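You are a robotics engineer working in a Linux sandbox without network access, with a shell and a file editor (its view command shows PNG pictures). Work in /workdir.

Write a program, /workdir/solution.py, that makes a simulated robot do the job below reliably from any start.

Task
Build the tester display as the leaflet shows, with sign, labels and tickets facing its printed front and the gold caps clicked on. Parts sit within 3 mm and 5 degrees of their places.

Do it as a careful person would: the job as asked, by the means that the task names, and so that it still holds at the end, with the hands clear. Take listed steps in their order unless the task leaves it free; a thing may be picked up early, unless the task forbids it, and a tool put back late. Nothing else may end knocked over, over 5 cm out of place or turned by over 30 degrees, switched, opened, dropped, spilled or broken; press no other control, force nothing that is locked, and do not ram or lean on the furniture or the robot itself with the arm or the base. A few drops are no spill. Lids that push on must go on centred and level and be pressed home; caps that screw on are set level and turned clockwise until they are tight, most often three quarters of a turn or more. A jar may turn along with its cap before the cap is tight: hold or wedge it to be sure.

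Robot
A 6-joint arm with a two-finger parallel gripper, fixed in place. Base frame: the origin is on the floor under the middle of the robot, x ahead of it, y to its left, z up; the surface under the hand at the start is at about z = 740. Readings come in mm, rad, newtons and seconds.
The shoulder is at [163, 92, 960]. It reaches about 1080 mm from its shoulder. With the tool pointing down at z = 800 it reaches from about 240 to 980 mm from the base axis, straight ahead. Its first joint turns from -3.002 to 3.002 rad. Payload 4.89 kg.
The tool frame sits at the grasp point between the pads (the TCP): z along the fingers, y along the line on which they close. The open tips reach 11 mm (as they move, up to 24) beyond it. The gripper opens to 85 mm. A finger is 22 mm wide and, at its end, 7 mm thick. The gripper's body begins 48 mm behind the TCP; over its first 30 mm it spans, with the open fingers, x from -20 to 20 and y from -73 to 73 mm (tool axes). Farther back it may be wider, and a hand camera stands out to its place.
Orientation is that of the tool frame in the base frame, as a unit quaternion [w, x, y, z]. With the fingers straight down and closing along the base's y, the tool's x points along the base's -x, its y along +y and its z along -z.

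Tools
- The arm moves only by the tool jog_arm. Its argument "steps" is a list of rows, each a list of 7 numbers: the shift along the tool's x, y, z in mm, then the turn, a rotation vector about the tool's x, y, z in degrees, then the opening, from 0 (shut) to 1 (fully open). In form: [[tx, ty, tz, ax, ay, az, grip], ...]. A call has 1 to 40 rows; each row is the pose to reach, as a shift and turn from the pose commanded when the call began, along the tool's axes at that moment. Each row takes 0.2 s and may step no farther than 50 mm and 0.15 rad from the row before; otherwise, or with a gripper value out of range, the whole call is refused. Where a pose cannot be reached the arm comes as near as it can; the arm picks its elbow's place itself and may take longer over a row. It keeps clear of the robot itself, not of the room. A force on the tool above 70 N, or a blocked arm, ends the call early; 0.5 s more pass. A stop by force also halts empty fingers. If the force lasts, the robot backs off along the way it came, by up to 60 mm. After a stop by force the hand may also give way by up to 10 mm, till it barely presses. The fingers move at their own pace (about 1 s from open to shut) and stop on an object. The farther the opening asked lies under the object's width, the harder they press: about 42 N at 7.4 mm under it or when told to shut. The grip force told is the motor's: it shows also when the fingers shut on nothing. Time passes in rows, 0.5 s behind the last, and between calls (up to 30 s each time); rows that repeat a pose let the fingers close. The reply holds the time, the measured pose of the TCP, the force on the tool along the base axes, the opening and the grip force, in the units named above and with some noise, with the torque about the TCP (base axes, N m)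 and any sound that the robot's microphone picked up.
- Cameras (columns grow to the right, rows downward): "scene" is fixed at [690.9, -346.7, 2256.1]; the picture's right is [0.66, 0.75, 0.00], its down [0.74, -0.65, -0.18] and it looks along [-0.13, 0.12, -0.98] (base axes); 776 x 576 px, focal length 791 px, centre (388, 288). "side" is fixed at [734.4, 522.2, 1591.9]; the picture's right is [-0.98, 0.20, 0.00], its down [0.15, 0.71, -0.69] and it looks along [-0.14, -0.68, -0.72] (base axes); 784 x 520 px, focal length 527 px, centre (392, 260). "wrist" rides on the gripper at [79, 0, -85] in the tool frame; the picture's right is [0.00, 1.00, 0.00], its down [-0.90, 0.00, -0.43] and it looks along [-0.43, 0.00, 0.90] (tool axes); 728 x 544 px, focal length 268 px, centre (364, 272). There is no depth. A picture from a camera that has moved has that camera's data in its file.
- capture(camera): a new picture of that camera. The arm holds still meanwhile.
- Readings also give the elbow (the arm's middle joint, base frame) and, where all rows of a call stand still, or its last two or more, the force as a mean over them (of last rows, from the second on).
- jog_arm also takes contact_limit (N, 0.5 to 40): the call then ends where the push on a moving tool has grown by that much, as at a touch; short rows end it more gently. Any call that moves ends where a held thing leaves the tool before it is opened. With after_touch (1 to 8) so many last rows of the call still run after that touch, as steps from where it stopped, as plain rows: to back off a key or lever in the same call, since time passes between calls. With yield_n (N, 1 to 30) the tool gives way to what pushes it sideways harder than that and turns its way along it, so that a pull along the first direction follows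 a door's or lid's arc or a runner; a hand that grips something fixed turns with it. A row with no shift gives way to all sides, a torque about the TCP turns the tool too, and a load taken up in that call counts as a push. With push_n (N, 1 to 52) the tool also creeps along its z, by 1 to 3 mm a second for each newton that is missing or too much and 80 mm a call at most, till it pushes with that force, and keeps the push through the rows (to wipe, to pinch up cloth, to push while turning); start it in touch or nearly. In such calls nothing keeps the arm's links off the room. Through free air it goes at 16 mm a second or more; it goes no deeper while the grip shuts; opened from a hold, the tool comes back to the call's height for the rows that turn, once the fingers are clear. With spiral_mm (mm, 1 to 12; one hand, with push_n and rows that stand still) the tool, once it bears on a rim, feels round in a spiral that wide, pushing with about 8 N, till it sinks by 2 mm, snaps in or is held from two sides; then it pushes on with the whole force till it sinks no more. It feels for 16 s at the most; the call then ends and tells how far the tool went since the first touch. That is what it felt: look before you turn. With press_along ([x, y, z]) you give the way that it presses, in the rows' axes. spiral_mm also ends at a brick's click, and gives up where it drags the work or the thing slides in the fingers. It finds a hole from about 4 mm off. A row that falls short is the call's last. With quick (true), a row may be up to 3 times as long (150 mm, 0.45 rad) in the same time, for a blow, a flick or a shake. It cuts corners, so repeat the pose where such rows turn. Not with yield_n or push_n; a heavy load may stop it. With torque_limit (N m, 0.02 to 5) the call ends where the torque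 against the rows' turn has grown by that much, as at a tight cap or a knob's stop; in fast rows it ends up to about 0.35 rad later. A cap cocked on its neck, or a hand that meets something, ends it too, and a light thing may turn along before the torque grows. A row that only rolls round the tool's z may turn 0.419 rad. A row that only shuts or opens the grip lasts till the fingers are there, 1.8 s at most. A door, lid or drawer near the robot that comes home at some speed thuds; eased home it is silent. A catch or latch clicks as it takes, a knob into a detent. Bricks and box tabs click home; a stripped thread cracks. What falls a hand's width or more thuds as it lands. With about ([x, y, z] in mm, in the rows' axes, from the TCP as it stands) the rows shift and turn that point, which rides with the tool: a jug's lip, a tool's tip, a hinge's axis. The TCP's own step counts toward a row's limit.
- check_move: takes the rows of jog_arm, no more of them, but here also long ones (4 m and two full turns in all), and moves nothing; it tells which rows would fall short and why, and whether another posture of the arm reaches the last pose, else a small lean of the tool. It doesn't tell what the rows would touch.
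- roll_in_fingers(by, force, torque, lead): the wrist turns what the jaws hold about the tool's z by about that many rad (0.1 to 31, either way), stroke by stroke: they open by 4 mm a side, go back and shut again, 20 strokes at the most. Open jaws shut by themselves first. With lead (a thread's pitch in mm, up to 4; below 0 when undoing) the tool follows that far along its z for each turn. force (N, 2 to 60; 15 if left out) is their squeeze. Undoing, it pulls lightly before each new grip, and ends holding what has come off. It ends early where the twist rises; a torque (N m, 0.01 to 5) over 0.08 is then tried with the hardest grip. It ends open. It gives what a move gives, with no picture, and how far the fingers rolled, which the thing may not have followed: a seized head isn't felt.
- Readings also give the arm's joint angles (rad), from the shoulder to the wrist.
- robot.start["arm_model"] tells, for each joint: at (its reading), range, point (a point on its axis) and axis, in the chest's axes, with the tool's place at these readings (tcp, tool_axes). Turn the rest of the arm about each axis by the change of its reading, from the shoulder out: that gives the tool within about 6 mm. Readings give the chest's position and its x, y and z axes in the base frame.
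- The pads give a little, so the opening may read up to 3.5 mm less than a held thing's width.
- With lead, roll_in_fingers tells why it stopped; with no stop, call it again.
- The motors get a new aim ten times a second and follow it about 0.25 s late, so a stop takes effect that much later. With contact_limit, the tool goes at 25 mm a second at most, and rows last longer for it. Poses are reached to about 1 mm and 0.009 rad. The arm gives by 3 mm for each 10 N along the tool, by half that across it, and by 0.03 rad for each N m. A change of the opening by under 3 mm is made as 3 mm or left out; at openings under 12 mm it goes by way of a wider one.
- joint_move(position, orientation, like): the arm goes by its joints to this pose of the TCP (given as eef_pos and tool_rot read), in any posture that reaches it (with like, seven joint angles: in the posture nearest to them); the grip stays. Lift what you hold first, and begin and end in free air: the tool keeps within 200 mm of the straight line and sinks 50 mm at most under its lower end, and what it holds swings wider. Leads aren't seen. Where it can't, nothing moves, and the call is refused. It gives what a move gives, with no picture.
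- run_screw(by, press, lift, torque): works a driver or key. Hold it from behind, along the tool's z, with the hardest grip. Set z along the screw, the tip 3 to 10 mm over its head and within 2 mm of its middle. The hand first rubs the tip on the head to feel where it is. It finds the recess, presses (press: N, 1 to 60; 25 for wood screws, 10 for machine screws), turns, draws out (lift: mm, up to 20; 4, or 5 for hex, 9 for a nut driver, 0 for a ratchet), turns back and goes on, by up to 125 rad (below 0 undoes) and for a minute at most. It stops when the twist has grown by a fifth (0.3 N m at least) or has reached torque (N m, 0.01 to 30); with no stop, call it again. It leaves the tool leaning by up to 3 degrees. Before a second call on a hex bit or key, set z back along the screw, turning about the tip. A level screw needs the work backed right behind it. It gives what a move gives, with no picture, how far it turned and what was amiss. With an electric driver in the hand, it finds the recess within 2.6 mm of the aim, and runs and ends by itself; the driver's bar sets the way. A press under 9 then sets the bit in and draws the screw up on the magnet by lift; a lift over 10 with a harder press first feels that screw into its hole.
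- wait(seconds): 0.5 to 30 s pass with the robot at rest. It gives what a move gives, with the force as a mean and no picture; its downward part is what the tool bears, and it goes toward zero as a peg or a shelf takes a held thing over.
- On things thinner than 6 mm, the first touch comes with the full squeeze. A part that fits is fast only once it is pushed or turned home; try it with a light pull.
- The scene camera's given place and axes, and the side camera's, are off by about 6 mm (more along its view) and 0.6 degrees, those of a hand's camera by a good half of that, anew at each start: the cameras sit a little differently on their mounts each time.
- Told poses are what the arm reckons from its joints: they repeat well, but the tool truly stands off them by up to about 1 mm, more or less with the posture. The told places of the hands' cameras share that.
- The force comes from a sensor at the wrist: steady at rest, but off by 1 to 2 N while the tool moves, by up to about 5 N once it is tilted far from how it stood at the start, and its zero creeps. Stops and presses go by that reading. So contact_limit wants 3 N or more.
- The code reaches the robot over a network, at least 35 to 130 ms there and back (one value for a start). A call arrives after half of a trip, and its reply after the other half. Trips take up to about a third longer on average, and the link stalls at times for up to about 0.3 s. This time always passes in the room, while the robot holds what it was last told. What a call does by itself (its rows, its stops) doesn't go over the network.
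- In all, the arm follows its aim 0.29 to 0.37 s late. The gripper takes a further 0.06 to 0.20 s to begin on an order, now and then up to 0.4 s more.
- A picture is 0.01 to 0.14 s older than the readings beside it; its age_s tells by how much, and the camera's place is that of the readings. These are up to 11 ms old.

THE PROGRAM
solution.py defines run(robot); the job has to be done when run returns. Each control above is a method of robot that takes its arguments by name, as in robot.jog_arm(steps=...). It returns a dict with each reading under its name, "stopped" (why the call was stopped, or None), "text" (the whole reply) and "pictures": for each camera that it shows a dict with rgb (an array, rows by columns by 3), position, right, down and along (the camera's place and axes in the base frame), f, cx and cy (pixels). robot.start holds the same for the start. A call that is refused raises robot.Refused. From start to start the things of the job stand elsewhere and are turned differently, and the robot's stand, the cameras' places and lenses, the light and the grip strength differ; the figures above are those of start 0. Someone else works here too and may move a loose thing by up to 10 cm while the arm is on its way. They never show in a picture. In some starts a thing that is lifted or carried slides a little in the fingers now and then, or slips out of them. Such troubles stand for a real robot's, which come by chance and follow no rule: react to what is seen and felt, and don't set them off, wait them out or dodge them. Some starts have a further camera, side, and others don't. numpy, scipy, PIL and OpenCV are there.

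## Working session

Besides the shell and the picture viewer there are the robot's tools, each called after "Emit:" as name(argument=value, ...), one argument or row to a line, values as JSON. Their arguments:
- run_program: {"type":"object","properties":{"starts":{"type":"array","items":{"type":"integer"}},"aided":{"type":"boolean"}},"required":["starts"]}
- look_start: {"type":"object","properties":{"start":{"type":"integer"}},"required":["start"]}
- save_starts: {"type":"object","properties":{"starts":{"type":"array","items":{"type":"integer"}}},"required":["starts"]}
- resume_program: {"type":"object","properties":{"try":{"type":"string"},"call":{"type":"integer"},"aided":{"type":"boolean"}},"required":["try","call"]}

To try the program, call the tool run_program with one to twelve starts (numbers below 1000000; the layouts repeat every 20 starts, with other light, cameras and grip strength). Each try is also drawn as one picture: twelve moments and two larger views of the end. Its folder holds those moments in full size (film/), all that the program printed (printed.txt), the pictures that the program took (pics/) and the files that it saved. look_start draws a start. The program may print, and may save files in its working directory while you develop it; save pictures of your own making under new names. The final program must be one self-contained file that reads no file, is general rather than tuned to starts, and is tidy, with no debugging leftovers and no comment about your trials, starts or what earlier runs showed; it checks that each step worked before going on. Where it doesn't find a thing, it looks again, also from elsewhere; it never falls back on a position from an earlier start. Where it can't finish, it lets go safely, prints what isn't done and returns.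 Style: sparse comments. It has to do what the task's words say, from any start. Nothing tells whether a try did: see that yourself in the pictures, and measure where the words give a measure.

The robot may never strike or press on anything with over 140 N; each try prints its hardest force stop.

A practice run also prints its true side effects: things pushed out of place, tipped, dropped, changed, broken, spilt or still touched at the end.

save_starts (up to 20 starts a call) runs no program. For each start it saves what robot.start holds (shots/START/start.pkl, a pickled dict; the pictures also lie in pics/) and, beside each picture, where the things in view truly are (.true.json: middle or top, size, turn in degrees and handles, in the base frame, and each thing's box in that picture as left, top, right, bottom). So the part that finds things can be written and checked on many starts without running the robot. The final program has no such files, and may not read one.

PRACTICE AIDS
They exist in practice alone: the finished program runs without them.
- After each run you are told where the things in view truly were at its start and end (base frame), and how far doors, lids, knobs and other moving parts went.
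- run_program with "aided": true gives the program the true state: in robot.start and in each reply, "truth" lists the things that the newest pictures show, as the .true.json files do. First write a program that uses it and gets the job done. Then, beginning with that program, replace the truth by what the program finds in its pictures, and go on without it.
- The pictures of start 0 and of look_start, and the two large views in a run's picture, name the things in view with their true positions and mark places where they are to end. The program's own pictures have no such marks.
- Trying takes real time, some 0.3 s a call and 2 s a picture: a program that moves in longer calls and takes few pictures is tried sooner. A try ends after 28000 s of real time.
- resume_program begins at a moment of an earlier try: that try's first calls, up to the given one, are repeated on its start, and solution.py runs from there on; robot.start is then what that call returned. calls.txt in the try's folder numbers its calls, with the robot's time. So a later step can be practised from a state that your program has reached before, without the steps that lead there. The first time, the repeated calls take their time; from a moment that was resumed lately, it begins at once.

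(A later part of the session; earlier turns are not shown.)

```bash
cd /workdir; cat dev/p1.py dev/p2.py
```

```text
"""Builds the tester display from the kit on the mat, step by step as its leaflet shows.

Lengths are in mm and angles in degrees. Poses are 4 x 4 matrices. A part's frame sits in
the middle of its foot, with x to the right, y to the back and z up.
"""
import functools
import itertools
from dataclasses import dataclass

import cv2
import numpy as np
from scipy.ndimage import gaussian_filter1d, maximum_filter
from scipy.optimize import least_squares
from scipy.spatial.transform import Rotation

inv = np.linalg.inv
norm = np.linalg.norm
UP = np.array([0.0, 0.0, 1.0])


class Trouble(Exception):
    """A step went wrong; it may be worth another attempt."""


# ---------------------------------------------------------------- geometry

def frame(rotation=np.eye(3), origin=(0, 0, 0)):
    pose = np.eye(4)
    pose[:3, :3], pose[:3, 3] = rotation, origin
    return pose


def shift(x=0.0, y=0.0, z=0.0):
    return frame(origin=(x, y, z))


def turn(x=0.0, y=0.0, z=0.0):
    return frame(Rotation.from_rotvec([x, y, z], degrees=True).as_matrix())


def twist(six):
    return shift(*six[:3]) @ turn(*six[3:])


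def untwist(pose):
    return np.r_[pose[:3, 3], Rotation.from_matrix(pose[:3, :3]).as_rotvec(degrees=True)]


def apply(pose, points):
    return np.asarray(points, float) @ pose[:3, :3].T + pose[:3, 3]


def unit(vector):
    return vector / np.maximum(norm(vector, axis=-1, keepdims=True), 1e-9)


def wrap(angle, period=360.0):
    return (angle + period / 2) % period - period / 2


def heading(pose):
    return np.degrees(np.arctan2(pose[1, 0], pose[0, 0]))


def tilt(pose):
    return np.degrees(np.arccos(np.clip(pose[2, 2], -1, 1)))


def standing(origin, yaw):
    return shift(*origin) @ turn(z=yaw)


def raised(pose, height):
    return shift(z=height) @ pose


def pointing_down(yaw=0.0, lean=0.0):
    """Tool turn; at yaw 0 the camera is in front, and lean tips the hand to the camera's side."""
    return turn(z=yaw) @ frame([[0, -1, 0], [-1, 0, 0], [0, 0, -1]]) @ turn(y=-lean)


class Solid:
    """A box, or an upright cylinder, between two corners."""

    def __init__(self, low, high, round_=False, pose=np.eye(4)):
        low, high = np.minimum(low, high), np.maximum(low, high)
        self.half, self.round = (high - low) / 2, round_
        self.pose = pose @ shift(*(low + high) / 2)

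    def at(self, pose, grow=0.0):
        return Solid(-self.half - grow, self.half + grow, self.round, pose @ self.pose)

    def local(self, points):
        return (points - self.pose[:3, 3]) @ self.pose[:3, :3]

    def distance(self, points):
        q = np.abs(self.local(points))
        if self.round:
            q = np.stack([np.hypot(q[:, 0], q[:, 1]), q[:, 2]], 1) - self.half[1:]
        else:
            q = q - self.half
        return norm(np.maximum(q, 0), axis=1) + np.minimum(q.max(1), 0)

    def hides(self, eye, points):
        start = self.local(eye)
        way = self.local(points) - start
        way[np.abs(way) < 1e-9] = 1e-9
        a, b = (-self.half - start) / way, (self.half - start) / way
        enter, leave = np.minimum(a, b), np.maximum(a, b)
        if self.round:
            square = (way[:, :2] ** 2).sum(1)
            middle = -way[:, :2] @ start[:2] / square
            chord = middle ** 2 - (start[:2] @ start[:2] - self.half[0] ** 2) / square
            chord = np.sign(chord) * np.sqrt(np.abs(chord))
            enter[:, :2], leave[:, :2] = (middle - chord)[:, None], (middle + chord)[:, None]
        return np.maximum(enter.max(1), 0) < np.minimum(leave.min(1), 1)

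    def surface(self, spacing):
        axes = [np.linspace(-h, h, int(np.ceil(2 * h / spacing)) + 1) for h in self.half]
        grid = np.stack(np.meshgrid(*axes), -1).reshape(-1, 3)
        grid = grid[(np.abs(grid) > self.half - 1e-6).any(1)]
        if self.round:
            grid[:, :2] = unit(grid[:, :2]) * np.abs(grid[:, :2]).max(1, keepdims=True)
        return apply(self.pose, grid)


def block(width, depth, bottom, top, x=0.0, y=0.0):
    return Solid((x - width / 2, y - depth / 2, bottom), (x + width / 2, y + depth / 2, top))


def drum(radius, bottom, top):
    return Solid((-radius, -radius, bottom), (radius, radius, top), True)


# Edge samples are rows of: point, tangent, the normals of the two faces that meet there.

def line(a, b, first, second=None, spacing=2.5):
    a, b = np.array(a, float), np.array(b, float)
    length = norm(b - a)
    end = min(1.5, length / 3)
    along = np.linspace(end, length - end, max(2, int(length / spacing)))[:, None]
    rest = np.r_[unit(b - a), first, first if second is None else second]
    return np.hstack([a + along * unit(b - a), np.tile(rest, (len(along), 1))])


def loop(corners, normal=UP, spacing=2.5):
    return np.vstack([line(a, b, normal, spacing=spacing)
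                      for a, b in zip(corners, np.roll(corners, -1, 0))])


def rectangle(width, depth, z, x=0.0, y=0.0, hole=False, spacing=2.5):
    corners = [(x + a * width / 2, y + b * depth / 2, z)
               for a, b in ((-1, -1), (1, -1), (1, 1), (-1, 1))]
    return loop(corners[::-1] if hole else corners, spacing=spacing)


def circle(radius, z, x=0.0, y=0.0, hole=False, face=UP, count=40):
    angle = np.arange(count) * 2 * np.pi / count
    out = np.c_[np.cos(angle), np.sin(angle), 0 * angle]
    flat = np.tile(face, (count, 1))
    return np.hstack([radius * out + (x, y, z), np.cross(UP, out) * (-1 if hole else 1),
                      flat, flat if hole else out])


def prism(corners, across, spacing=2.5):
    """Edges of a polygon that is drawn out to both sides by the vector across."""
    corners, across = np.array(corners, float), np.array(across, float)
    following = np.roll(corners, -1, 0)
    sense = np.sign(np.cross(corners, following).sum(0) @ across)
    outward = sense * unit(np.cross(following - corners, across))
    edges = []
    for i, (a, b) in enumerate(zip(corners, following)):
        edges += [line(a + s * across, b + s * across, outward[i], s * unit(across), spacing)
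                  for s in (-1, 1)]
        edges.append(line(a - across, a + across, outward[i], outward[i - 1], 0.8))
    return np.vstack(edges)


class Shape:
    """A part's solids and edges. With bright, its face is brighter than what borders it."""

    def __init__(self, solids, edges, bright=False, dome=None):
        self.solids, self.edges, self.bright, self.dome = solids, np.vstack(edges), bright, dome
        self.bulk = solids + ([drum(dome[1], dome[0], sum(dome))] if dome else [])
        self.height = max(s.pose[2, 3] + s.half[2] for s in self.bulk)
        self.skin = np.vstack([s.surface(6) for s in self.bulk])

    def outline(self, eye):
        """Points and tangents of the edges that show from eye."""
        sight = unit(eye - self.edges[:, :3])
        facing = np.maximum((sight * self.edges[:, 6:9]).sum(1), (sight * self.edges[:, 9:]).sum(1))
        found = [self.edges[facing > 0.02, :6]]
        off_axis = norm(eye[:2])
        for solid in self.solids:
            if solid.round and off_axis > 1.3 * solid.half[0]:
                for side in (-1, 1):
                    angle = np.arctan2(eye[1], eye[0]) + side * np.arccos(solid.half[0] / off_axis)
                    point = solid.pose[:3, 3] + solid.half[0] * np.r_[np.cos(angle), np.sin(angle), 0]
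                    found.append(line(point - solid.half * UP, point + solid.half * UP, UP)[:, :6])
        if self.dome:
            centre, radius = self.dome[0] * UP, self.dome[1]
            sight, sine = unit(eye - centre), radius / norm(eye - centre)
            side = unit(np.cross(sight, (1.0, 0.01, 0.0)))
            rim = circle(radius * np.sqrt(1 - sine ** 2), radius * sine)[:, :6].reshape(-1, 2, 3)
            rim = (rim @ [side, np.cross(sight, side), sight]).reshape(-1, 6)
            found.append(rim[rim[:, 2] > 0] + np.r_[centre, 0, 0, 0])
        found = np.vstack(found)
        for solid in self.solids:
            found = found[~solid.at(np.eye(4), -0.4).hides(eye, found[:, :3])]
        return found[:, :3], found[:, 3:]


# ---------------------------------------------------------------- the kit and the leaflet

TABLE_Z = 740.0
MAT_SIZE, MAT_THICKNESS = (866.0, 320.0), 8.5
BASE_THICKNESS = 25.7
POST_X, POST_Y, SUPPORT_X, SHELF_Y, POT_Y, TICKET_Y = 107.5, 71.0, 118.0, 21.0, -41.0, -78.0
POT_XS, TESTER_XS = (-96.0, -32.0, 32.0, 96.0), (-81.0, -27.0, 27.0, 81.0)
POST_TOP, GROOVE, SHOULDER, SHELF_TOP = 209.5, 60.0, 66.0, 18.0
LABEL_HALF_ANGLE, LABEL_HEIGHTS = 52.0, np.arange(19.0, 56.0, 1.5)


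class Plate(Shape):
    """A white board with slots (x, y, width, depth) and round wells (x, y, radius) in its top."""

    def __init__(self, size, bottom, top, slots, wells):
        self.size, self.slots, self.wells = size, slots, wells
        edges = [rectangle(*size, top, spacing=5)]
        edges += [rectangle(w, d, top, x, y, hole=True) for x, y, w, d in slots]
        edges += [circle(r, top, x, y, hole=True, count=28) for x, y, r in wells]
        super().__init__([block(*size, bottom, top)], edges, bright=True)

    def drawing(self, cell):
        x, y = grid_of(np.array(self.size) / 2 + 9, cell / 3)
        shade = np.where((np.abs(x) < self.size[0] / 2) & (np.abs(y) < self.size[1] / 2), 1.0, 0.55)
        for cx, cy, width, depth in self.slots:
            shade[(np.abs(x - cx) < width / 2) & (np.abs(y - cy) < depth / 2)] = 0.3
        for cx, cy, radius in self.wells:
            shade[np.hypot(x - cx, y - cy) < radius] = 0.8
        return cv2.resize(shade.astype(np.float32), None, fx=1 / 3, fy=1 / 3,
                          interpolation=cv2.INTER_AREA)


def grid_of(half, cell):
    return np.meshgrid(*[np.arange(-(h // cell), h // cell + 1) * cell for h in half])


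def post_shape():
    middle = POST_TOP / 2
    edges = prism([(-10, -9, middle), (10, -9, middle), (10, 9, middle), (-10, 9, middle)],
                  (0, 0, middle))
    edges = edges[(edges[:, 0] < 9.9) | (np.abs(edges[:, 1]) > 3.9) | (edges[:, 2] < middle)]
    mouth = [(10, -3.9, POST_TOP), (4, -3.9, POST_TOP), (4, 3.9, POST_TOP), (10, 3.9, POST_TOP)]
    return Shape([block(20, 18, 0, POST_TOP), drum(3.1, POST_TOP, POST_TOP + 9)],
                 [edges] + [line(a, b, UP, spacing=0.8) for a, b in zip(mouth, mouth[1:])])


def stepped(width, shoulder, upper_width, top):
    half = [(width / 2, 0), (width / 2, shoulder), (upper_width / 2, shoulder), (upper_width / 2, top)]
    return half + [(-a, z) for a, z in half[::-1]]


def spots(xs, ys, zs):
    return np.array(list(itertools.product(xs, ys, zs)), float)


@dataclass
class Kind:
    shape: Shape
    core: np.ndarray            # points well inside it, to find it by its colour
    widths: dict                # tool yaw in its frame: width between the pads
    grips: list                 # x and height of the grip's middle, and how far the tips go beyond
    margin: float = 14.0        # how much wider than the part the fingers open
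    rack: float = 0.0           # height of the rack that it comes in
    round: bool = False
    twofold: bool = False       # it fits either way round
    leans: tuple = (0, 10, -10, 20, -20, 30, -30, 40, -40)


BASE = Plate((272.4, 182.3), -BASE_THICKNESS, 0,
             [(s * POST_X, POST_Y, 20.5, 18.3) for s in (-1, 1)]
             + [(s * SUPPORT_X, SHELF_Y, 8.4, 58.3) for s in (-1, 1)]
             + [(x, TICKET_Y, 40.8, 3.5) for x in POT_XS[:3]], [(x, POT_Y, 21.8) for x in POT_XS])
MAT = Shape([block(*MAT_SIZE, -MAT_THICKNESS, 0)], [rectangle(*MAT_SIZE, 0, spacing=10)])
RACK_FLOOR = 4.3

POST = Kind(post_shape(), spots([0], [0], range(40, 205, 20)),
            {0: 20, 180: 20, 90: 18, -90: 18}, [(0, 194, 15)], rack=22)
SIGN = Kind(Shape([block(205.6, 3, 0, 58), block(180, 3, 58, 87.5)],
                  [prism([(a, 0, z) for a, z in stepped(205.6, 58, 179.4, 87.4)], (0, 1.5, 0))]),
            spots([-84, -36, 0, 40, 84], [0], [20, 76]), {90: 3, -90: 3},
            [(0, 73, 12), (35, 73, 12), (-35, 73, 12)], margin=18, rack=17)
CAP = Kind(Shape([drum(12.4, 0, 12)], [circle(12.4, 0, face=-UP)], dome=(10.9, 12.5)),
           spots([-6, 0, 6], [-6, 0, 6], [11]), {0: 24.8}, [(0, 8, 6), (0, 9, 3.5), (0, 10, 2.5)],
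           round=True, leans=(0, 10, -10, 20, -20, 30, -30))
SUPPORT = Kind(Shape([block(8, 58, 0, SHOULDER), block(8, 28, SHOULDER, 86)],
                     [prism([(0, a, z) for a, z in stepped(57.8, 65.6, 28, 83.6)], (4, 0, 0))]),
               spots([0], [-22, 0, 22], [25, 42, 60]), {0: 8, 180: 8}, [(0, 66, 15)],
               rack=15, twofold=True)
SHELF = Kind(Plate((268.1, 56.2), 0, SHELF_TOP, [(s * SUPPORT_X, 0, 8.9, 28.9) for s in (-1, 1)],
                   [(x, 0, 15.9) for x in TESTER_XS]),
             None, {0: 31, 180: 31}, [(0, 14, 3.5)], twofold=True, leans=(0, 6))
TESTER = Kind(Shape([drum(14.9, 2, 67), drum(10.4, 72, 86.5)],
                    [circle(10.4, 86.5), circle(14.9, 1.5, face=-UP)]),
              np.vstack([spots([-5, 5], [-5, 5], [68, 80]), spots([-8, 8], [0], [8])]),
              {0: 30}, [(0, 60, 8)], margin=11, round=True)
POT = Kind(Shape([drum(20.5, 0, 25), drum(21, 25, 35.5)], [circle(20, 35.9), circle(20.5, 0, face=-UP)]),
           np.vstack([circle(16, 30, count=10)[:, :3], circle(16, 8, count=6)[:, :3]]),
           {0: 42}, [(0, 28, 8)], margin=11, round=True)
CUP = Kind(Shape([drum(20.5, 0, 45.4)], [circle(20.4, 45.4, count=80), circle(20.5, 0, face=-UP)]),
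           np.vstack([circle(15, 45, count=10)[:, :3], circle(7, 45, count=4)[:, :3]]),
           {0: 41}, [(0, 34, 10)], margin=12, round=True)
TICKET = Kind(Shape([block(40, 3, 0, 27.8)],
                    [prism([(-19.9, 0, 0), (19.9, 0, 0), (19.9, 0, 27.7), (-19.9, 0, 27.7)],
                           (0, 1.5, 0), 1.5)]),
              spots([-16, -8, 0, 8, 16], [0], [24]), {0: 40, 180: 40}, [(0, 22, 5)],
              margin=10, rack=11, leans=(0, 10, -10, 20, -20))

# Hue, its tolerance, and the range of saturation.
COLOURS = {"mat": (211, 25, 0.10, 0.42), "wood": (26, 9, 0.40, 0.90), "sign": (156, 20, 0.22, 1),
           "gold": (42, 8, 0.45, 1), "pink": (340, 18, 0.33, 1), "teal": (179, 14, 0.36, 1),
           "orange": (28, 9, 0.62, 1), "purple": (268, 20, 0.30, 1), "green": (118, 26, 0.20, 1),
           "blue": (220, 12, 0.45, 1), "brown": (18, 9, 0.28, 0.85), "steel": (0, 999, -1, 0.16)}


@dataclass(eq=False)
class Part:
    """A part, its place on the base, and how deep it sinks in there."""
    name: str
    kind: Kind
    colour: str
    place: np.ndarray
    depth: float
    pose: np.ndarray = None
    done: bool = False

    def solids(self, grow=0.0):
        return [solid.at(self.pose, grow) for solid in self.kind.shape.bulk]


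def leaflet():
    """The parts in the order of the leaflet's steps 2 to 9; step 1 is the base."""
    sides = (("left", -1), ("right", 1))
    post_foot, support_foot = -20.0, -16.0
    post_top, shelf = post_foot + POST_TOP, support_foot + SHOULDER
    parts = [Part(f"{side} post", POST, "wood", standing((s * POST_X, POST_Y, post_foot), 90 + 90 * s),
                  -post_foot) for side, s in sides]
    parts += [Part("sign", SIGN, "sign", shift(0, POST_Y, post_top - GROOVE), GROOVE)]
    parts += [Part(f"{side} cap", CAP, "gold", shift(s * POST_X, POST_Y, post_top), 9)
              for side, s in sides]
    parts += [Part(f"{side} support", SUPPORT, "wood", shift(s * SUPPORT_X, SHELF_Y, support_foot),
                   -support_foot) for side, s in sides]
    parts += [Part("shelf", SHELF, "white", shift(0, SHELF_Y, shelf), 20)]
    parts += [Part(f"{colour} tester", TESTER, colour, shift(x, SHELF_Y, shelf + SHELF_TOP - 12), 12)
              for colour, x in zip(("pink", "teal", "orange", "purple"), TESTER_XS)]
    creams = list(zip(("green", "blue", "brown"), POT_XS))
    parts += [Part(f"{colour} pot", POT, colour, shift(x, POT_Y, -10), 10) for colour, x in creams]
    parts += [Part("steel cup", CUP, "steel", shift(POT_XS[3], POT_Y, -10), 10)]
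    parts += [Part(f"{colour} ticket", TICKET, colour, shift(x, TICKET_Y, -8), 8)
              for colour, x in creams]
    return parts
```

```bash
cd /workdir; cat dev/p3.py
```

```text
# ---------------------------------------------------------------- seeing

class View:
    """A picture with its camera. For the hand camera also the tool's pose and the hand's outline."""

    def __init__(self, picture):
        self.rgb = np.asarray(picture["rgb"], np.float32)
        axes = np.array([picture["right"], picture["down"], picture["along"]], float).T
        self.told = frame(Rotation.from_matrix(axes).as_matrix(), picture["position"])
        self.camera, self.tool, self.blockers = self.told, None, []
        self.focal = picture["f"]
        self.centre = np.array([picture["cx"], picture["cy"]]) - 0.5

    def project(self, points, camera=None):
        camera = self.camera if camera is None else camera
        local = (points - camera[:3, 3]) @ camera[:3, :3]
        return local[..., :2] / np.maximum(local[..., 2:], 1e-3) * self.focal + self.centre

    def shows(self, points, blockers=(), border=4):
        pixels = self.project(points)
        size = np.array(self.rgb.shape[1::-1])
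        seen = ((pixels > border) & (pixels < size - border)).all(1)
        for solid in (*self.blockers, *blockers):
            seen &= ~solid.hides(self.camera[:3, 3], points)
        return seen

    def sample(self, pixels, image=None):
        image = self.rgb if image is None else image
        flat = np.clip(pixels, -9, 9999).astype(np.float32).reshape(len(pixels), -1, 2)
        values = cv2.remap(image, flat[..., 0], flat[..., 1], cv2.INTER_LINEAR,
                           borderMode=cv2.BORDER_REPLICATE)
        return values.reshape(pixels.shape[:-1] + image.shape[2:])

    def colours(self, points):
        return self.sample(self.project(points))


class Trace:
    """The picture's edges that lie across a shape's outline, within reach pixels of it."""
    STEP = 0.25

    def __init__(self, view, shape, pose, reach, blockers=(), floor=-np.inf):
        points, tangents = shape.outline(apply(inv(pose), view.camera[:3, 3]))
        world = apply(pose, points)
        pixels = view.project(world)
        along = view.project(apply(pose, points + 0.1 * tangents)) - pixels
        depth = norm(world - view.camera[:3, 3], axis=1)
        keep = view.shows(world, blockers) & (world[:, 2] > floor)
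        keep &= norm(along, axis=1) * depth / view.focal > 0.015
        self.view, self.points, self.pixels = view, points[keep], pixels[keep]
        along = unit(along[keep])
        self.normals = np.c_[along[:, 1], -along[:, 0]]
        self.offsets = np.arange(-np.ceil(reach) - 2, np.ceil(reach) + 2.01, self.STEP)
        self.peaks = self.where = np.zeros((0, len(self.offsets)))
        if not keep.any():
            return
        across = self.pixels[:, None] + self.offsets[:, None] * self.normals[:, None]
        profile = sum(view.sample(across + k * along[:, None]) for k in (-1, 0, 1)) / 3
        slope = gaussian_filter1d(profile, 0.6 / self.STEP, axis=1, order=1) / self.STEP
        slope = slope.mean(2) if shape.bright else np.sqrt((slope ** 2).mean(2))
        before, after = np.roll(slope, 1, 1), np.roll(slope, -1, 1)
        level = np.maximum(slope - 1.5, 0)
        self.peaks = np.where((slope > before) & (slope >= after), level / (level + 3), 0)
        bend = np.minimum(before - 2 * slope + after, -1e-6)
        self.where = self.offsets + self.STEP * np.clip((before - after) / (2 * bend), -1, 1)

    def jacobian(self, pose, axes):
        """Pixels across each edge for one mm or degree of each of the six motions about axes."""
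        moved = [axes @ twist(0.05 * e) @ inv(axes) @ pose for e in np.eye(6)]
        return np.stack([((self.view.project(apply(m, self.points)) - self.pixels)
                          * self.normals).sum(1) / 0.05 for m in moved], 1)

    def nearest(self, reach):
        """Offset and strength of the likeliest edge for each sample."""
        score = self.peaks * np.exp(-(self.offsets / reach) ** 2) * (np.abs(self.offsets) < 1.5 * reach)
        rows, best = np.arange(len(score)), score.argmax(1)
        return self.where[rows, best], self.peaks[rows, best] * (score[rows, best] > 0)


def vote(shape, pose, views, span, axes, **hidden):
    """The motion within span that lays most of the outline on edges."""
    span = np.array(span, float)
    rates = [Trace(view, shape, pose, 0, **hidden).jacobian(pose, axes) for view in views]
    if not sum(map(len, rates)):
        return np.zeros(6)
    typical = np.percentile(np.abs(np.vstack(rates)), 85, axis=0)
    cell = max(0.7, (np.prod((2 * span * typical + 1)[span > 0]) / 12000) ** (1 / (span > 0).sum()))
    steps = [np.linspace(-s, s, 2 * int(np.ceil(s * t / cell)) + 1) for s, t in zip(span, typical)]
    grid = np.array(list(itertools.product(*steps)), np.float32)
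    score = np.zeros(len(grid))
    for view, rate in zip(views, rates):
        if len(rate):
            trace = Trace(view, shape, pose, min(90, (np.abs(rate) @ span).max()), **hidden)
            spread = gaussian_filter1d(trace.peaks, cell / Trace.STEP, axis=1).astype(np.float32)
            for row in range(0, len(rate), 1 + len(rate) // 400):
                index = (grid @ rate[row] - trace.offsets[0]) / Trace.STEP + 0.5
                score += spread[row].take(index.astype(int), mode="clip")
    return grid[score.argmax()].astype(float)


def fit(shape, pose, views, span, loose, axes=None, **hidden):
    """Lays a shape on the pictures. Returns its pose and the share of its outline that is borne out.

    span is how far to search and loose how far to trust each of the six motions about axes.
    """
    own = axes is None
    axes = pose if own else axes
    start, span, loose = pose, np.array(span, float), np.array(loose, float)
    motion = vote(shape, pose, views, span, axes, **hidden) if span.any() else np.zeros(6)
    stiffness = 1 / np.maximum(loose, 1e-4) ** 2
    share = 0.0
    for reach in (2.5, 2.0, 1.5, 1.2, 1.2):
        here = axes @ twist(motion)
        pose = here @ inv(axes) @ start
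        traces = [Trace(view, shape, pose, 1.5 * reach, **hidden) for view in views]
        traces = [trace for trace in traces if len(trace.points)]
        if sum(len(trace.points) for trace in traces) < 12:
            return pose, 0.0
        rate = np.vstack([trace.jacobian(pose, here) for trace in traces])
        offset, strength = np.hstack([trace.nearest(reach) for trace in traces])
        step = np.zeros(6)
        for _ in range(4):
            miss = offset - rate @ step
            weight = strength ** 2 / (1 + (3 * miss / reach) ** 2)
            step = np.linalg.solve(rate.T * weight @ rate + np.diag(stiffness),
                                   rate.T * weight @ offset - stiffness * motion)
        motion = untwist(twist(motion) @ twist(step))
        share = np.mean((np.abs(offset - rate @ step) < 0.8) & (strength > 0.25))
    return axes @ twist(motion) @ inv(axes) @ start, share


def coloured(rgb, colour):
    """How well white-balanced pixels match a colour, from 0 to 1."""
    hue, tolerance, low, high = COLOURS[colour]
    hsv = cv2.cvtColor(np.float32(rgb).reshape(len(rgb), -1, 3), cv2.COLOR_RGB2HSV).reshape(rgb.shape)
    match = np.clip((tolerance - np.abs(wrap(hsv[..., 0] - hue))) / 4 + 0.5, 0, 1)
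    match *= np.clip(np.minimum(hsv[..., 1] - low, high + 0.02 - hsv[..., 1]) / 0.06 + 0.5, 0, 1)
    return np.float32(match * (hsv[..., 2] > 25))


def white_of(view):
    pixels = view.rgb[::4, ::4].reshape(-1, 3)
    level = pixels.min(1)
    low, high = np.percentile(level, [85, 96])
    return np.median(pixels[(level >= low) & (level <= high)], axis=0)


def plan_view(views, images, centre, half, cell):
    """Images laid onto the level plane through the frame centre; NaN where no view shows it."""
    x, y = grid_of(half, cell)
    points = apply(centre, np.stack([x, y, 0 * x], -1))
    total, count = np.zeros(x.shape), np.zeros(x.shape)
    for view, image in zip(views, images):
        seen = view.shows(points.reshape(-1, 3)).reshape(x.shape)
        total += seen * view.sample(view.project(points), image)
        count += seen
    return np.float32(np.where(count > 0, total / np.maximum(count, 1), np.nan))


def matches(plan, pattern, centre, cell, angles):
    """For each angle the pose at which the pattern fits the plan best, the best first."""
    found = []
    middle = (np.array(plan.shape[::-1]) - 1) / 2
    for angle in angles:
        turning = cv2.getRotationMatrix2D(tuple(middle), float(angle), 1)
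        score = cv2.matchTemplate(cv2.warpAffine(plan, turning, plan.shape[::-1]), pattern,
                                  cv2.TM_CCOEFF_NORMED)
        _, best, _, corner = cv2.minMaxLoc(score)
        offset = (corner + (np.array(pattern.shape[::-1]) - 1) / 2 - middle) * cell
        found.append((best, centre @ turn(z=angle) @ shift(*offset)))
    return sorted(found, key=lambda match: -match[0])


def find_mat(views, around):
    cell, centre = 8.0, shift(*around[:2], TABLE_Z + MAT_THICKNESS)
    masks = []
    for view in views:
        rgb = cv2.GaussianBlur(view.rgb * (235 / white_of(view)), (0, 0), 1.2)
        masks.append(coloured(rgb, "mat") * (np.abs(rgb[..., 2] - 140) < 60))
    plan = np.nan_to_num(plan_view(views, masks, centre, (1150, 1150), cell))
    x, y = grid_of(np.array(MAT_SIZE) / 2 + 50, cell)
    pattern = np.float32((np.abs(x) < MAT_SIZE[0] / 2) & (np.abs(y) < MAT_SIZE[1] / 2))
    score, pose = matches(plan, pattern, centre, cell, range(0, 180, 3))[0]
    dbg("mat", score, untwist(pose))  #dbg
    return pose if score > 0.35 else None


def find_plate(shape, views, mat, foot, blockers=()):
    cell, centre = 3.0, raised(mat, foot + shape.height)
    images = [cv2.GaussianBlur(view.rgb.mean(2), (0, 0), 0.8) for view in views]
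    plan = plan_view(views, images, centre, (520, 520), cell)
    plan = np.nan_to_num(plan, nan=float(np.nanmedian(plan)))
    best = None, 0.5
    for _, pose in matches(plan, shape.drawing(cell), centre, cell, range(0, 360, 3))[:4]:
        found = fit(shape, raised(pose, -shape.height), views, (9, 9, 0, 0, 0, 2.5),
                    (20, 20, 3, 0, 0, 5), blockers=blockers)
        dbg("plate", _, untwist(inv(mat) @ found[0]), found[1])  #dbg
        best = max(best, found, key=lambda f: f[1])
    return best[0]


def colour_peaks(kind, colour, views, mat, height, yaw):
    """Poses at which the kind's core shows the colour from all views, the best first."""
    cell = 3.0
    x, y = grid_of(np.array(MAT_SIZE) / 2 + (40, 75), cell)
    images = [cv2.GaussianBlur(coloured(cv2.GaussianBlur(view.rgb, (0, 0), 0.8), colour), (0, 0), 0.8)
              for view in views]
    total, count = np.zeros(x.shape), np.zeros(x.shape)
    core = apply(turn(z=yaw), kind.core)
    floor = apply(mat, np.stack([x, y, 0 * x + height], -1))
    for view, image in zip(views, images):
        middle = floor + core[:, 2].mean() * UP
        steep = unit(view.camera[:3, 3] - middle)[..., 2] ** 2
        weight = steep * view.shows(middle.reshape(-1, 3)).reshape(x.shape)
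        for point in core:
            total += weight * view.sample(view.project(floor + mat[:3, :3] @ point), image)
        count += weight * len(core)
    score = cv2.GaussianBlur(total / np.maximum(count, 0.3 * len(core)), (0, 0), 1)
    rows, columns = np.nonzero((score == maximum_filter(score, 11)) & (score > 0.25))
    return sorted(((score[r, c], mat @ standing((x[r, c], y[r, c], height), yaw))
                   for r, c in zip(rows, columns)), key=lambda peak: -peak[0])


def colour_share(part, pose, views):
    shares = []
    for view in views:
        points = apply(pose, part.kind.core)
        points = points[view.shows(points)]
        if len(points):
            shares.append(coloured(view.colours(points), part.colour).mean())
    return np.mean(shares) if shares else 0.0


def label_turn(pose, views, blockers=()):
    """By how much a tester's label is turned off the front of pose, and how many degrees of it show."""
    angles = np.arange(-180.0, 180.0)
    out = np.c_[np.sin(np.radians(angles)), -np.cos(np.radians(angles)), 0 * angles]
    points = apply(pose, 15 * out[:, None] + LABEL_HEIGHTS[:, None] * UP)
    evidence, looked = np.zeros(360), np.zeros(360)
    for view in views:
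        sight = unit(apply(inv(pose), view.camera[:3, 3]) - 15 * out - 37 * UP)
        seen = view.shows(points.reshape(-1, 3), blockers).reshape(360, -1)
        good = ((sight * out).sum(1) > np.maximum(0.1, 0.35 * norm(sight[:, :2], axis=1)))
        good &= seen.sum(1) >= 6
        rgb = view.colours(points)
        pale = np.where(seen, rgb.min(2) / np.maximum(rgb.max(2), 1), np.nan)[good]
        if good.any():
            evidence[good] += np.clip((np.nanpercentile(pale, 65, axis=1) - 0.68) / 0.15, -1, 1)
            looked += good
    window = np.abs(wrap(angles[:, None] - angles)) < LABEL_HALF_ANGLE
    score = window @ (evidence - 0.02 * gaussian_filter1d(np.float64(looked > 0), 30, mode="wrap"))
    best = score.argmax()
    return angles[best], int((window[best] & (evidence > 0)).sum())


def lettering_turn(part, pose, view):
    """By how much the word on a pot's lid is turned, or None if it doesn't show."""
    x, y = grid_of((18, 18), 0.3)
    points = apply(pose, np.stack([x, y, 0 * x + part.kind.shape.height], -1))
    inside = np.hypot(x, y) < 17.5
    if not view.shows(points[inside]).all():
        return None
    pale = view.colours(points).min(2)[inside]
    ground, peak = np.percentile(pale, [45, 99])
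    if peak - ground < 25:
        return None
    ink = np.clip((pale - ground) / (peak - ground) - 0.25, 0, None)
    where = np.c_[x[inside], y[inside]][ink > 0]
    ink = ink[ink > 0]
    where -= np.average(where, axis=0, weights=ink)
    spread = np.cov(where.T, aweights=ink)
    rough = np.degrees(np.arctan2(2 * spread[0, 1], spread[0, 0] - spread[1, 1]) / 2)

    def heights(angle):
        return where @ (-np.sin(np.radians(angle)), np.cos(np.radians(angle)))

    def sharpness(angle):
        rows = np.histogram(heights(angle), 240, (-12, 12), weights=ink)[0]
        return (gaussian_filter1d(rows, 4, order=1) ** 2).sum()

    angle = max(rough + np.arange(-12, 12, 0.5), key=sharpness)
    # The green pot's word has a descender, the other two have ascenders.
    rising = np.average(heights(angle) ** 3, weights=ink) > 0
    dbg("lettering", rough, angle, np.average(heights(angle) ** 3, weights=ink) / np.average(heights(angle) ** 2, weights=ink) ** 1.5, peak - ground)  #dbg
    return wrap(angle + 180 * (rising == (part.colour == "green")))


def calibrate(views, poses):
    """The hand camera's true place against its told one, and the base's pose, from views of it."""
    found = []
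    for view, pose in zip(views, poses):
        trace = Trace(view, BASE, pose, 2)
        offset, strength = trace.nearest(1.3)
        good = strength > 0.3
        found.append((trace.points[good], trace.normals[good],
                      (trace.pixels + offset[:, None] * trace.normals)[good]))

    def unpack(x):
        return twist(x[:6]), poses[0] @ standing(x[6:9], x[9])

    def misses(x):
        error, base = unpack(x)
        return np.concatenate([((view.project(apply(base, points), view.told @ error) - pixels)
                                * normals).sum(1) for view, (points, normals, pixels) in zip(views, found)])

    rough = least_squares(misses, np.zeros(10))
    fine = least_squares(misses, rough.x, loss="cauchy", f_scale=0.4)
    return (*unpack(fine.x), np.median(np.abs(fine.fun)))
```

```bash
cd /workdir; cat dev/p4.py; cat dev/t1.py; cat dev/mont.py
```

```text
# ---------------------------------------------------------------- the arm

FULL_OPENING = 85.0


def tip_reach(opening):
    """How far the finger tips stand beyond the TCP."""
    return 24.3 - 0.94 * (57.15 - np.sqrt(57.15 ** 2 - (opening / 2 - 4.9) ** 2))


def finger_solids(opening):
    inner, tip = opening / 2, tip_reach(opening)
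    solids = [Solid((-20, -42, -100), (20, 42, -48))]
    for s in (-1, 1):
        solids += [Solid((-11, s * inner, tip - 38), (11, s * (inner + 7), tip)),
                   Solid((-8, s * inner, tip - 42), (8, s * (inner + 13), tip - 6)),
                   Solid((-14, s * inner, -45), (14, s * (inner + 30), tip - 41)),
                   Solid((-20, s * inner / 2, -60), (20, s * (inner + 8), -36)),
                   Solid((-14, s * 30, -84), (14, s * (62 + opening / 8), tip - 62))]
    return solids


@functools.lru_cache(None)
def hand_points(opening):
    solids = finger_solids(opening) + [Solid((-55, -15, -120), (-32, 15, -83)),
                                       Solid((35, -15, -125), (97, 15, -83))]
    return np.vstack([s.surface(7) for s in solids] + [drum(38, -200, -100).surface(12)])


def between(a, b, step, angle_step, spins=0):
    """Poses from a to b that start and end gently, with so many full turns about the vertical added."""
    turning = Rotation.from_matrix(b[:3, :3] @ a[:3, :3].T).as_rotvec(degrees=True)
    count = max(norm(b[:3, 3] - a[:3, 3]) / step, norm(turning + 360 * spins * UP) / angle_step)
    count = int(np.ceil(1.6 * count + 1e-3))
    shares = (1 - np.cos(np.pi * np.arange(1, count + 1) / count)) / 2
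    return [frame((turn(z=360 * spins * t) @ turn(*turning * t) @ a)[:3, :3],
                  a[:3, 3] + t * (b[:3, 3] - a[:3, 3])) for t in shares]


class Arm:
    """Moves the tool, keeps track of the commanded pose, and knows what the arm reaches."""

    def __init__(self, robot):
        self.robot = robot
        self.read(robot.start)
        self.aim, self.opening = self.pose, FULL_OPENING
        model = robot.start["arm_model"]
        point, axis, tcp = np.array(model["point"]), np.array(model["axis"]), np.array(model["tcp"])
        self.shoulder = point[0] + robot.start["chest position"]
        self.upper = norm(np.cross(point[3] - point[1], axis[1]))
        self.fore = norm(np.cross(point[4] - point[3], axis[1]))
        self.length = (tcp - point[5]) @ axis[6]
        self.wrist = abs((tcp - point[4]) @ axis[5])
        self.offset = (tcp - self.length * axis[6] - point[0]) @ axis[1]
        self.roll_limit = np.degrees(model["range"][6][1]) - 6

    def read(self, reply):
        self.reply = reply
        w, x, y, z = reply["tool_rot"]
        self.pose = frame(Rotation.from_quat([x, y, z, w]).as_matrix(), reply["eef_pos"])
        self.width = reply["width"]

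    def posture(self, pose):
        """Stretch of the elbow (1 is straight), roll of the last joint, and balls round the wrist."""
        along = pose[:3, 2]
        centre = pose[:3, 3] - self.length * along
        out = centre - self.shoulder
        swing = np.arctan2(out[1], out[0]) - np.arcsin(min(1, self.offset / norm(out[:2])))
        side = np.array([-np.sin(swing), np.cos(swing), 0])
        back = unit(np.cross(side, along))
        roll = np.degrees(np.arctan2(np.cross(back, pose[:3, 0]) @ along, back @ pose[:3, 0]))
        joint = centre + self.wrist * back
        span = joint - self.offset * side - self.shoulder
        cosine = (norm(span) ** 2 + self.fore ** 2 - self.upper ** 2) / (2 * norm(span) * self.fore)
        elbow = turn(*side * np.degrees(np.arccos(min(1, cosine))))[:3, :3] @ -unit(span)
        end = joint - self.offset * side
        balls = [centre - 20 * along, centre + 50 * back, joint + 20 * back, (joint + end) / 2, end,
                 end - 20 * side, end + 70 * elbow, end + 140 * elbow]
        return norm(span) / (self.upper + self.fore), roll, np.array(balls)

    def reaches(self, pose):
        stretch, roll, _ = self.posture(pose)
        return 0.3 < stretch < 0.975 and abs(roll) < self.roll_limit and pose[2, 2] < -0.3

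    def sweep(self, a, b, step=44.0, angle_step=7.5):
        """Poses from a to b, turning the way that the last joint allows."""
        short = between(a, b, step, angle_step)
        rolls = np.array([self.posture(pose)[1] for pose in [a] + short])
        spins = int(np.round((np.unwrap(rolls, period=360)[-1] - rolls[-1]) / 360))
        return between(a, b, step, angle_step, spins) if spins else short

    def jog(self, poses, **options):
        """One call. Returns why it stopped, or None."""
        start = self.aim
        rows = [[*map(float, untwist(inv(start) @ pose)), self.opening / FULL_OPENING] for pose in poses]
        self.read(self.robot.jog_arm(steps=rows, **options))
        stopped = self.reply["stopped"]
        way = unit(poses[-1][:3, 3] - start[:3, 3])
        if stopped and "contact_limit" in options and "row's line" in stopped:
            self.aim = shift(*way * (way @ (self.pose[:3, 3] - start[:3, 3]))) @ start
        elif stopped or "push_n" in options or "yield_n" in options:
            self.aim = self.pose
        else:
            self.aim = poses[-1]
        dbg("  jog", len(rows), options, untwist(inv(self.aim) @ self.pose), self.reply["force"], self.width, self.reply["grip_force"], stopped and stopped[:90], self.reply.get("sound", ""), level=2)  #dbg
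        return stopped

    def follow(self, poses):
        """Goes through poses in free air."""
        while poses:
            count = 1
            while count < min(len(poses), 40) and norm(untwist(inv(self.aim) @ poses[count])[3:]) < 170:
                count += 1
            stopped = self.jog(poses[:count])
            if stopped:
                raise Trouble(f"a move stopped ({stopped})")
            poses = poses[count:]
        error = untwist(inv(self.aim) @ self.pose)
        self.aim = self.aim @ twist(error * np.where(np.abs(error) > (1, 1, 1, 0.5, 0.5, 0.5), 1, 0.25))

    def glide(self, pose, step=25.0):
        self.follow(self.sweep(self.aim, pose, step))

    def settle(self, pose, tolerance=0.45):
        """Goes to a pose close by and trims what the joints' friction leaves."""
        self.glide(pose)
        for _ in range(3):
            error = (pose[:3, 3] - self.pose[:3, 3]) * (1, 1, 0)
            if norm(error) < tolerance:
                break
            self.jog([shift(*0.7 * error) @ self.aim])

    def lower(self, distance, limit, step=5.0):
        """Goes straight down until it feels that force. Tells whether it did."""
        count = min(40, int(np.ceil(abs(distance) / step)))
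        stopped = self.jog([raised(self.aim, -distance * (i + 1) / count) for i in range(count)],
                           contact_limit=limit)
        if stopped and "force" not in stopped:
            raise Trouble(f"a move stopped ({stopped})")
        return bool(stopped)

    def grip(self, opening):
        self.opening = float(np.clip(opening, 0, FULL_OPENING))
        self.jog([self.aim])


def dbg(*a,**k): pass
exec(''.join(open(f'/workdir/dev/p{i}.py').read() for i in (1,2,3,4)))
import pickle,json,time
np.set_printoptions(precision=2,suppress=True,linewidth=160)
class R: pass
for s in range(20):
    r=R(); r.start=pickle.load(open(f'/workdir/shots/{s}/start.pkl','rb')); a=Arm(r)
    sg=[t for c in ('scene','side') for t in json.load(open(f'/workdir/shots/{s}/pics/000_{c}.true.json'))['things'] if t['name']=='header sign'][0]
    M=standing((*sg['centre'][:2],748.5),-135)@shift(306,-126.5)
    def dbg(n,sc,p): print(s,round(sc,2),end=' ')
    t=time.time(); m=find_mat([View(r.start['pictures']['scene'])],a.pose[:3,3]); e=untwist(inv(M)@m)
    st,roll,balls=a.posture(a.pose)
    print(e[:2],round(wrap(e[5],180),1),round(time.time()-t,1),'roll',round(np.radians(roll)-r.start['joint angles'][6],3),round(st,2),unit(balls[-1]-balls[4])-unit(np.array(r.start['elbow'])-balls[4]))
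print(a.upper,a.fore,a.wrist,a.length,a.offset,len(hand_points(40)))
import sys
from PIL import Image, ImageDraw
def mont(files,out='/workdir/z.png',cols=2,scale=1,crop=None):
    ims=[Image.open(f).convert('RGB') if isinstance(f,str) else Image.fromarray(f) for f in files]
    if crop: ims=[i.crop(crop) for i in ims]
    if scale!=1: ims=[i.resize((int(i.width*scale),int(i.height*scale)),Image.LANCZOS) for i in ims]
    w=max(i.width for i in ims); h=max(i.height for i in ims)
    im=Image.new('RGB',(w*cols,h*((len(ims)+cols-1)//cols)))
    for k,i in enumerate(ims):
        im.paste(i,((k%cols)*w,(k//cols)*h))
        if isinstance(files[k],str): ImageDraw.Draw(im).text(((k%cols)*w+3,(k//cols)*h+3),files[k][-22:],fill=(255,0,255))
    im.save(out)
```

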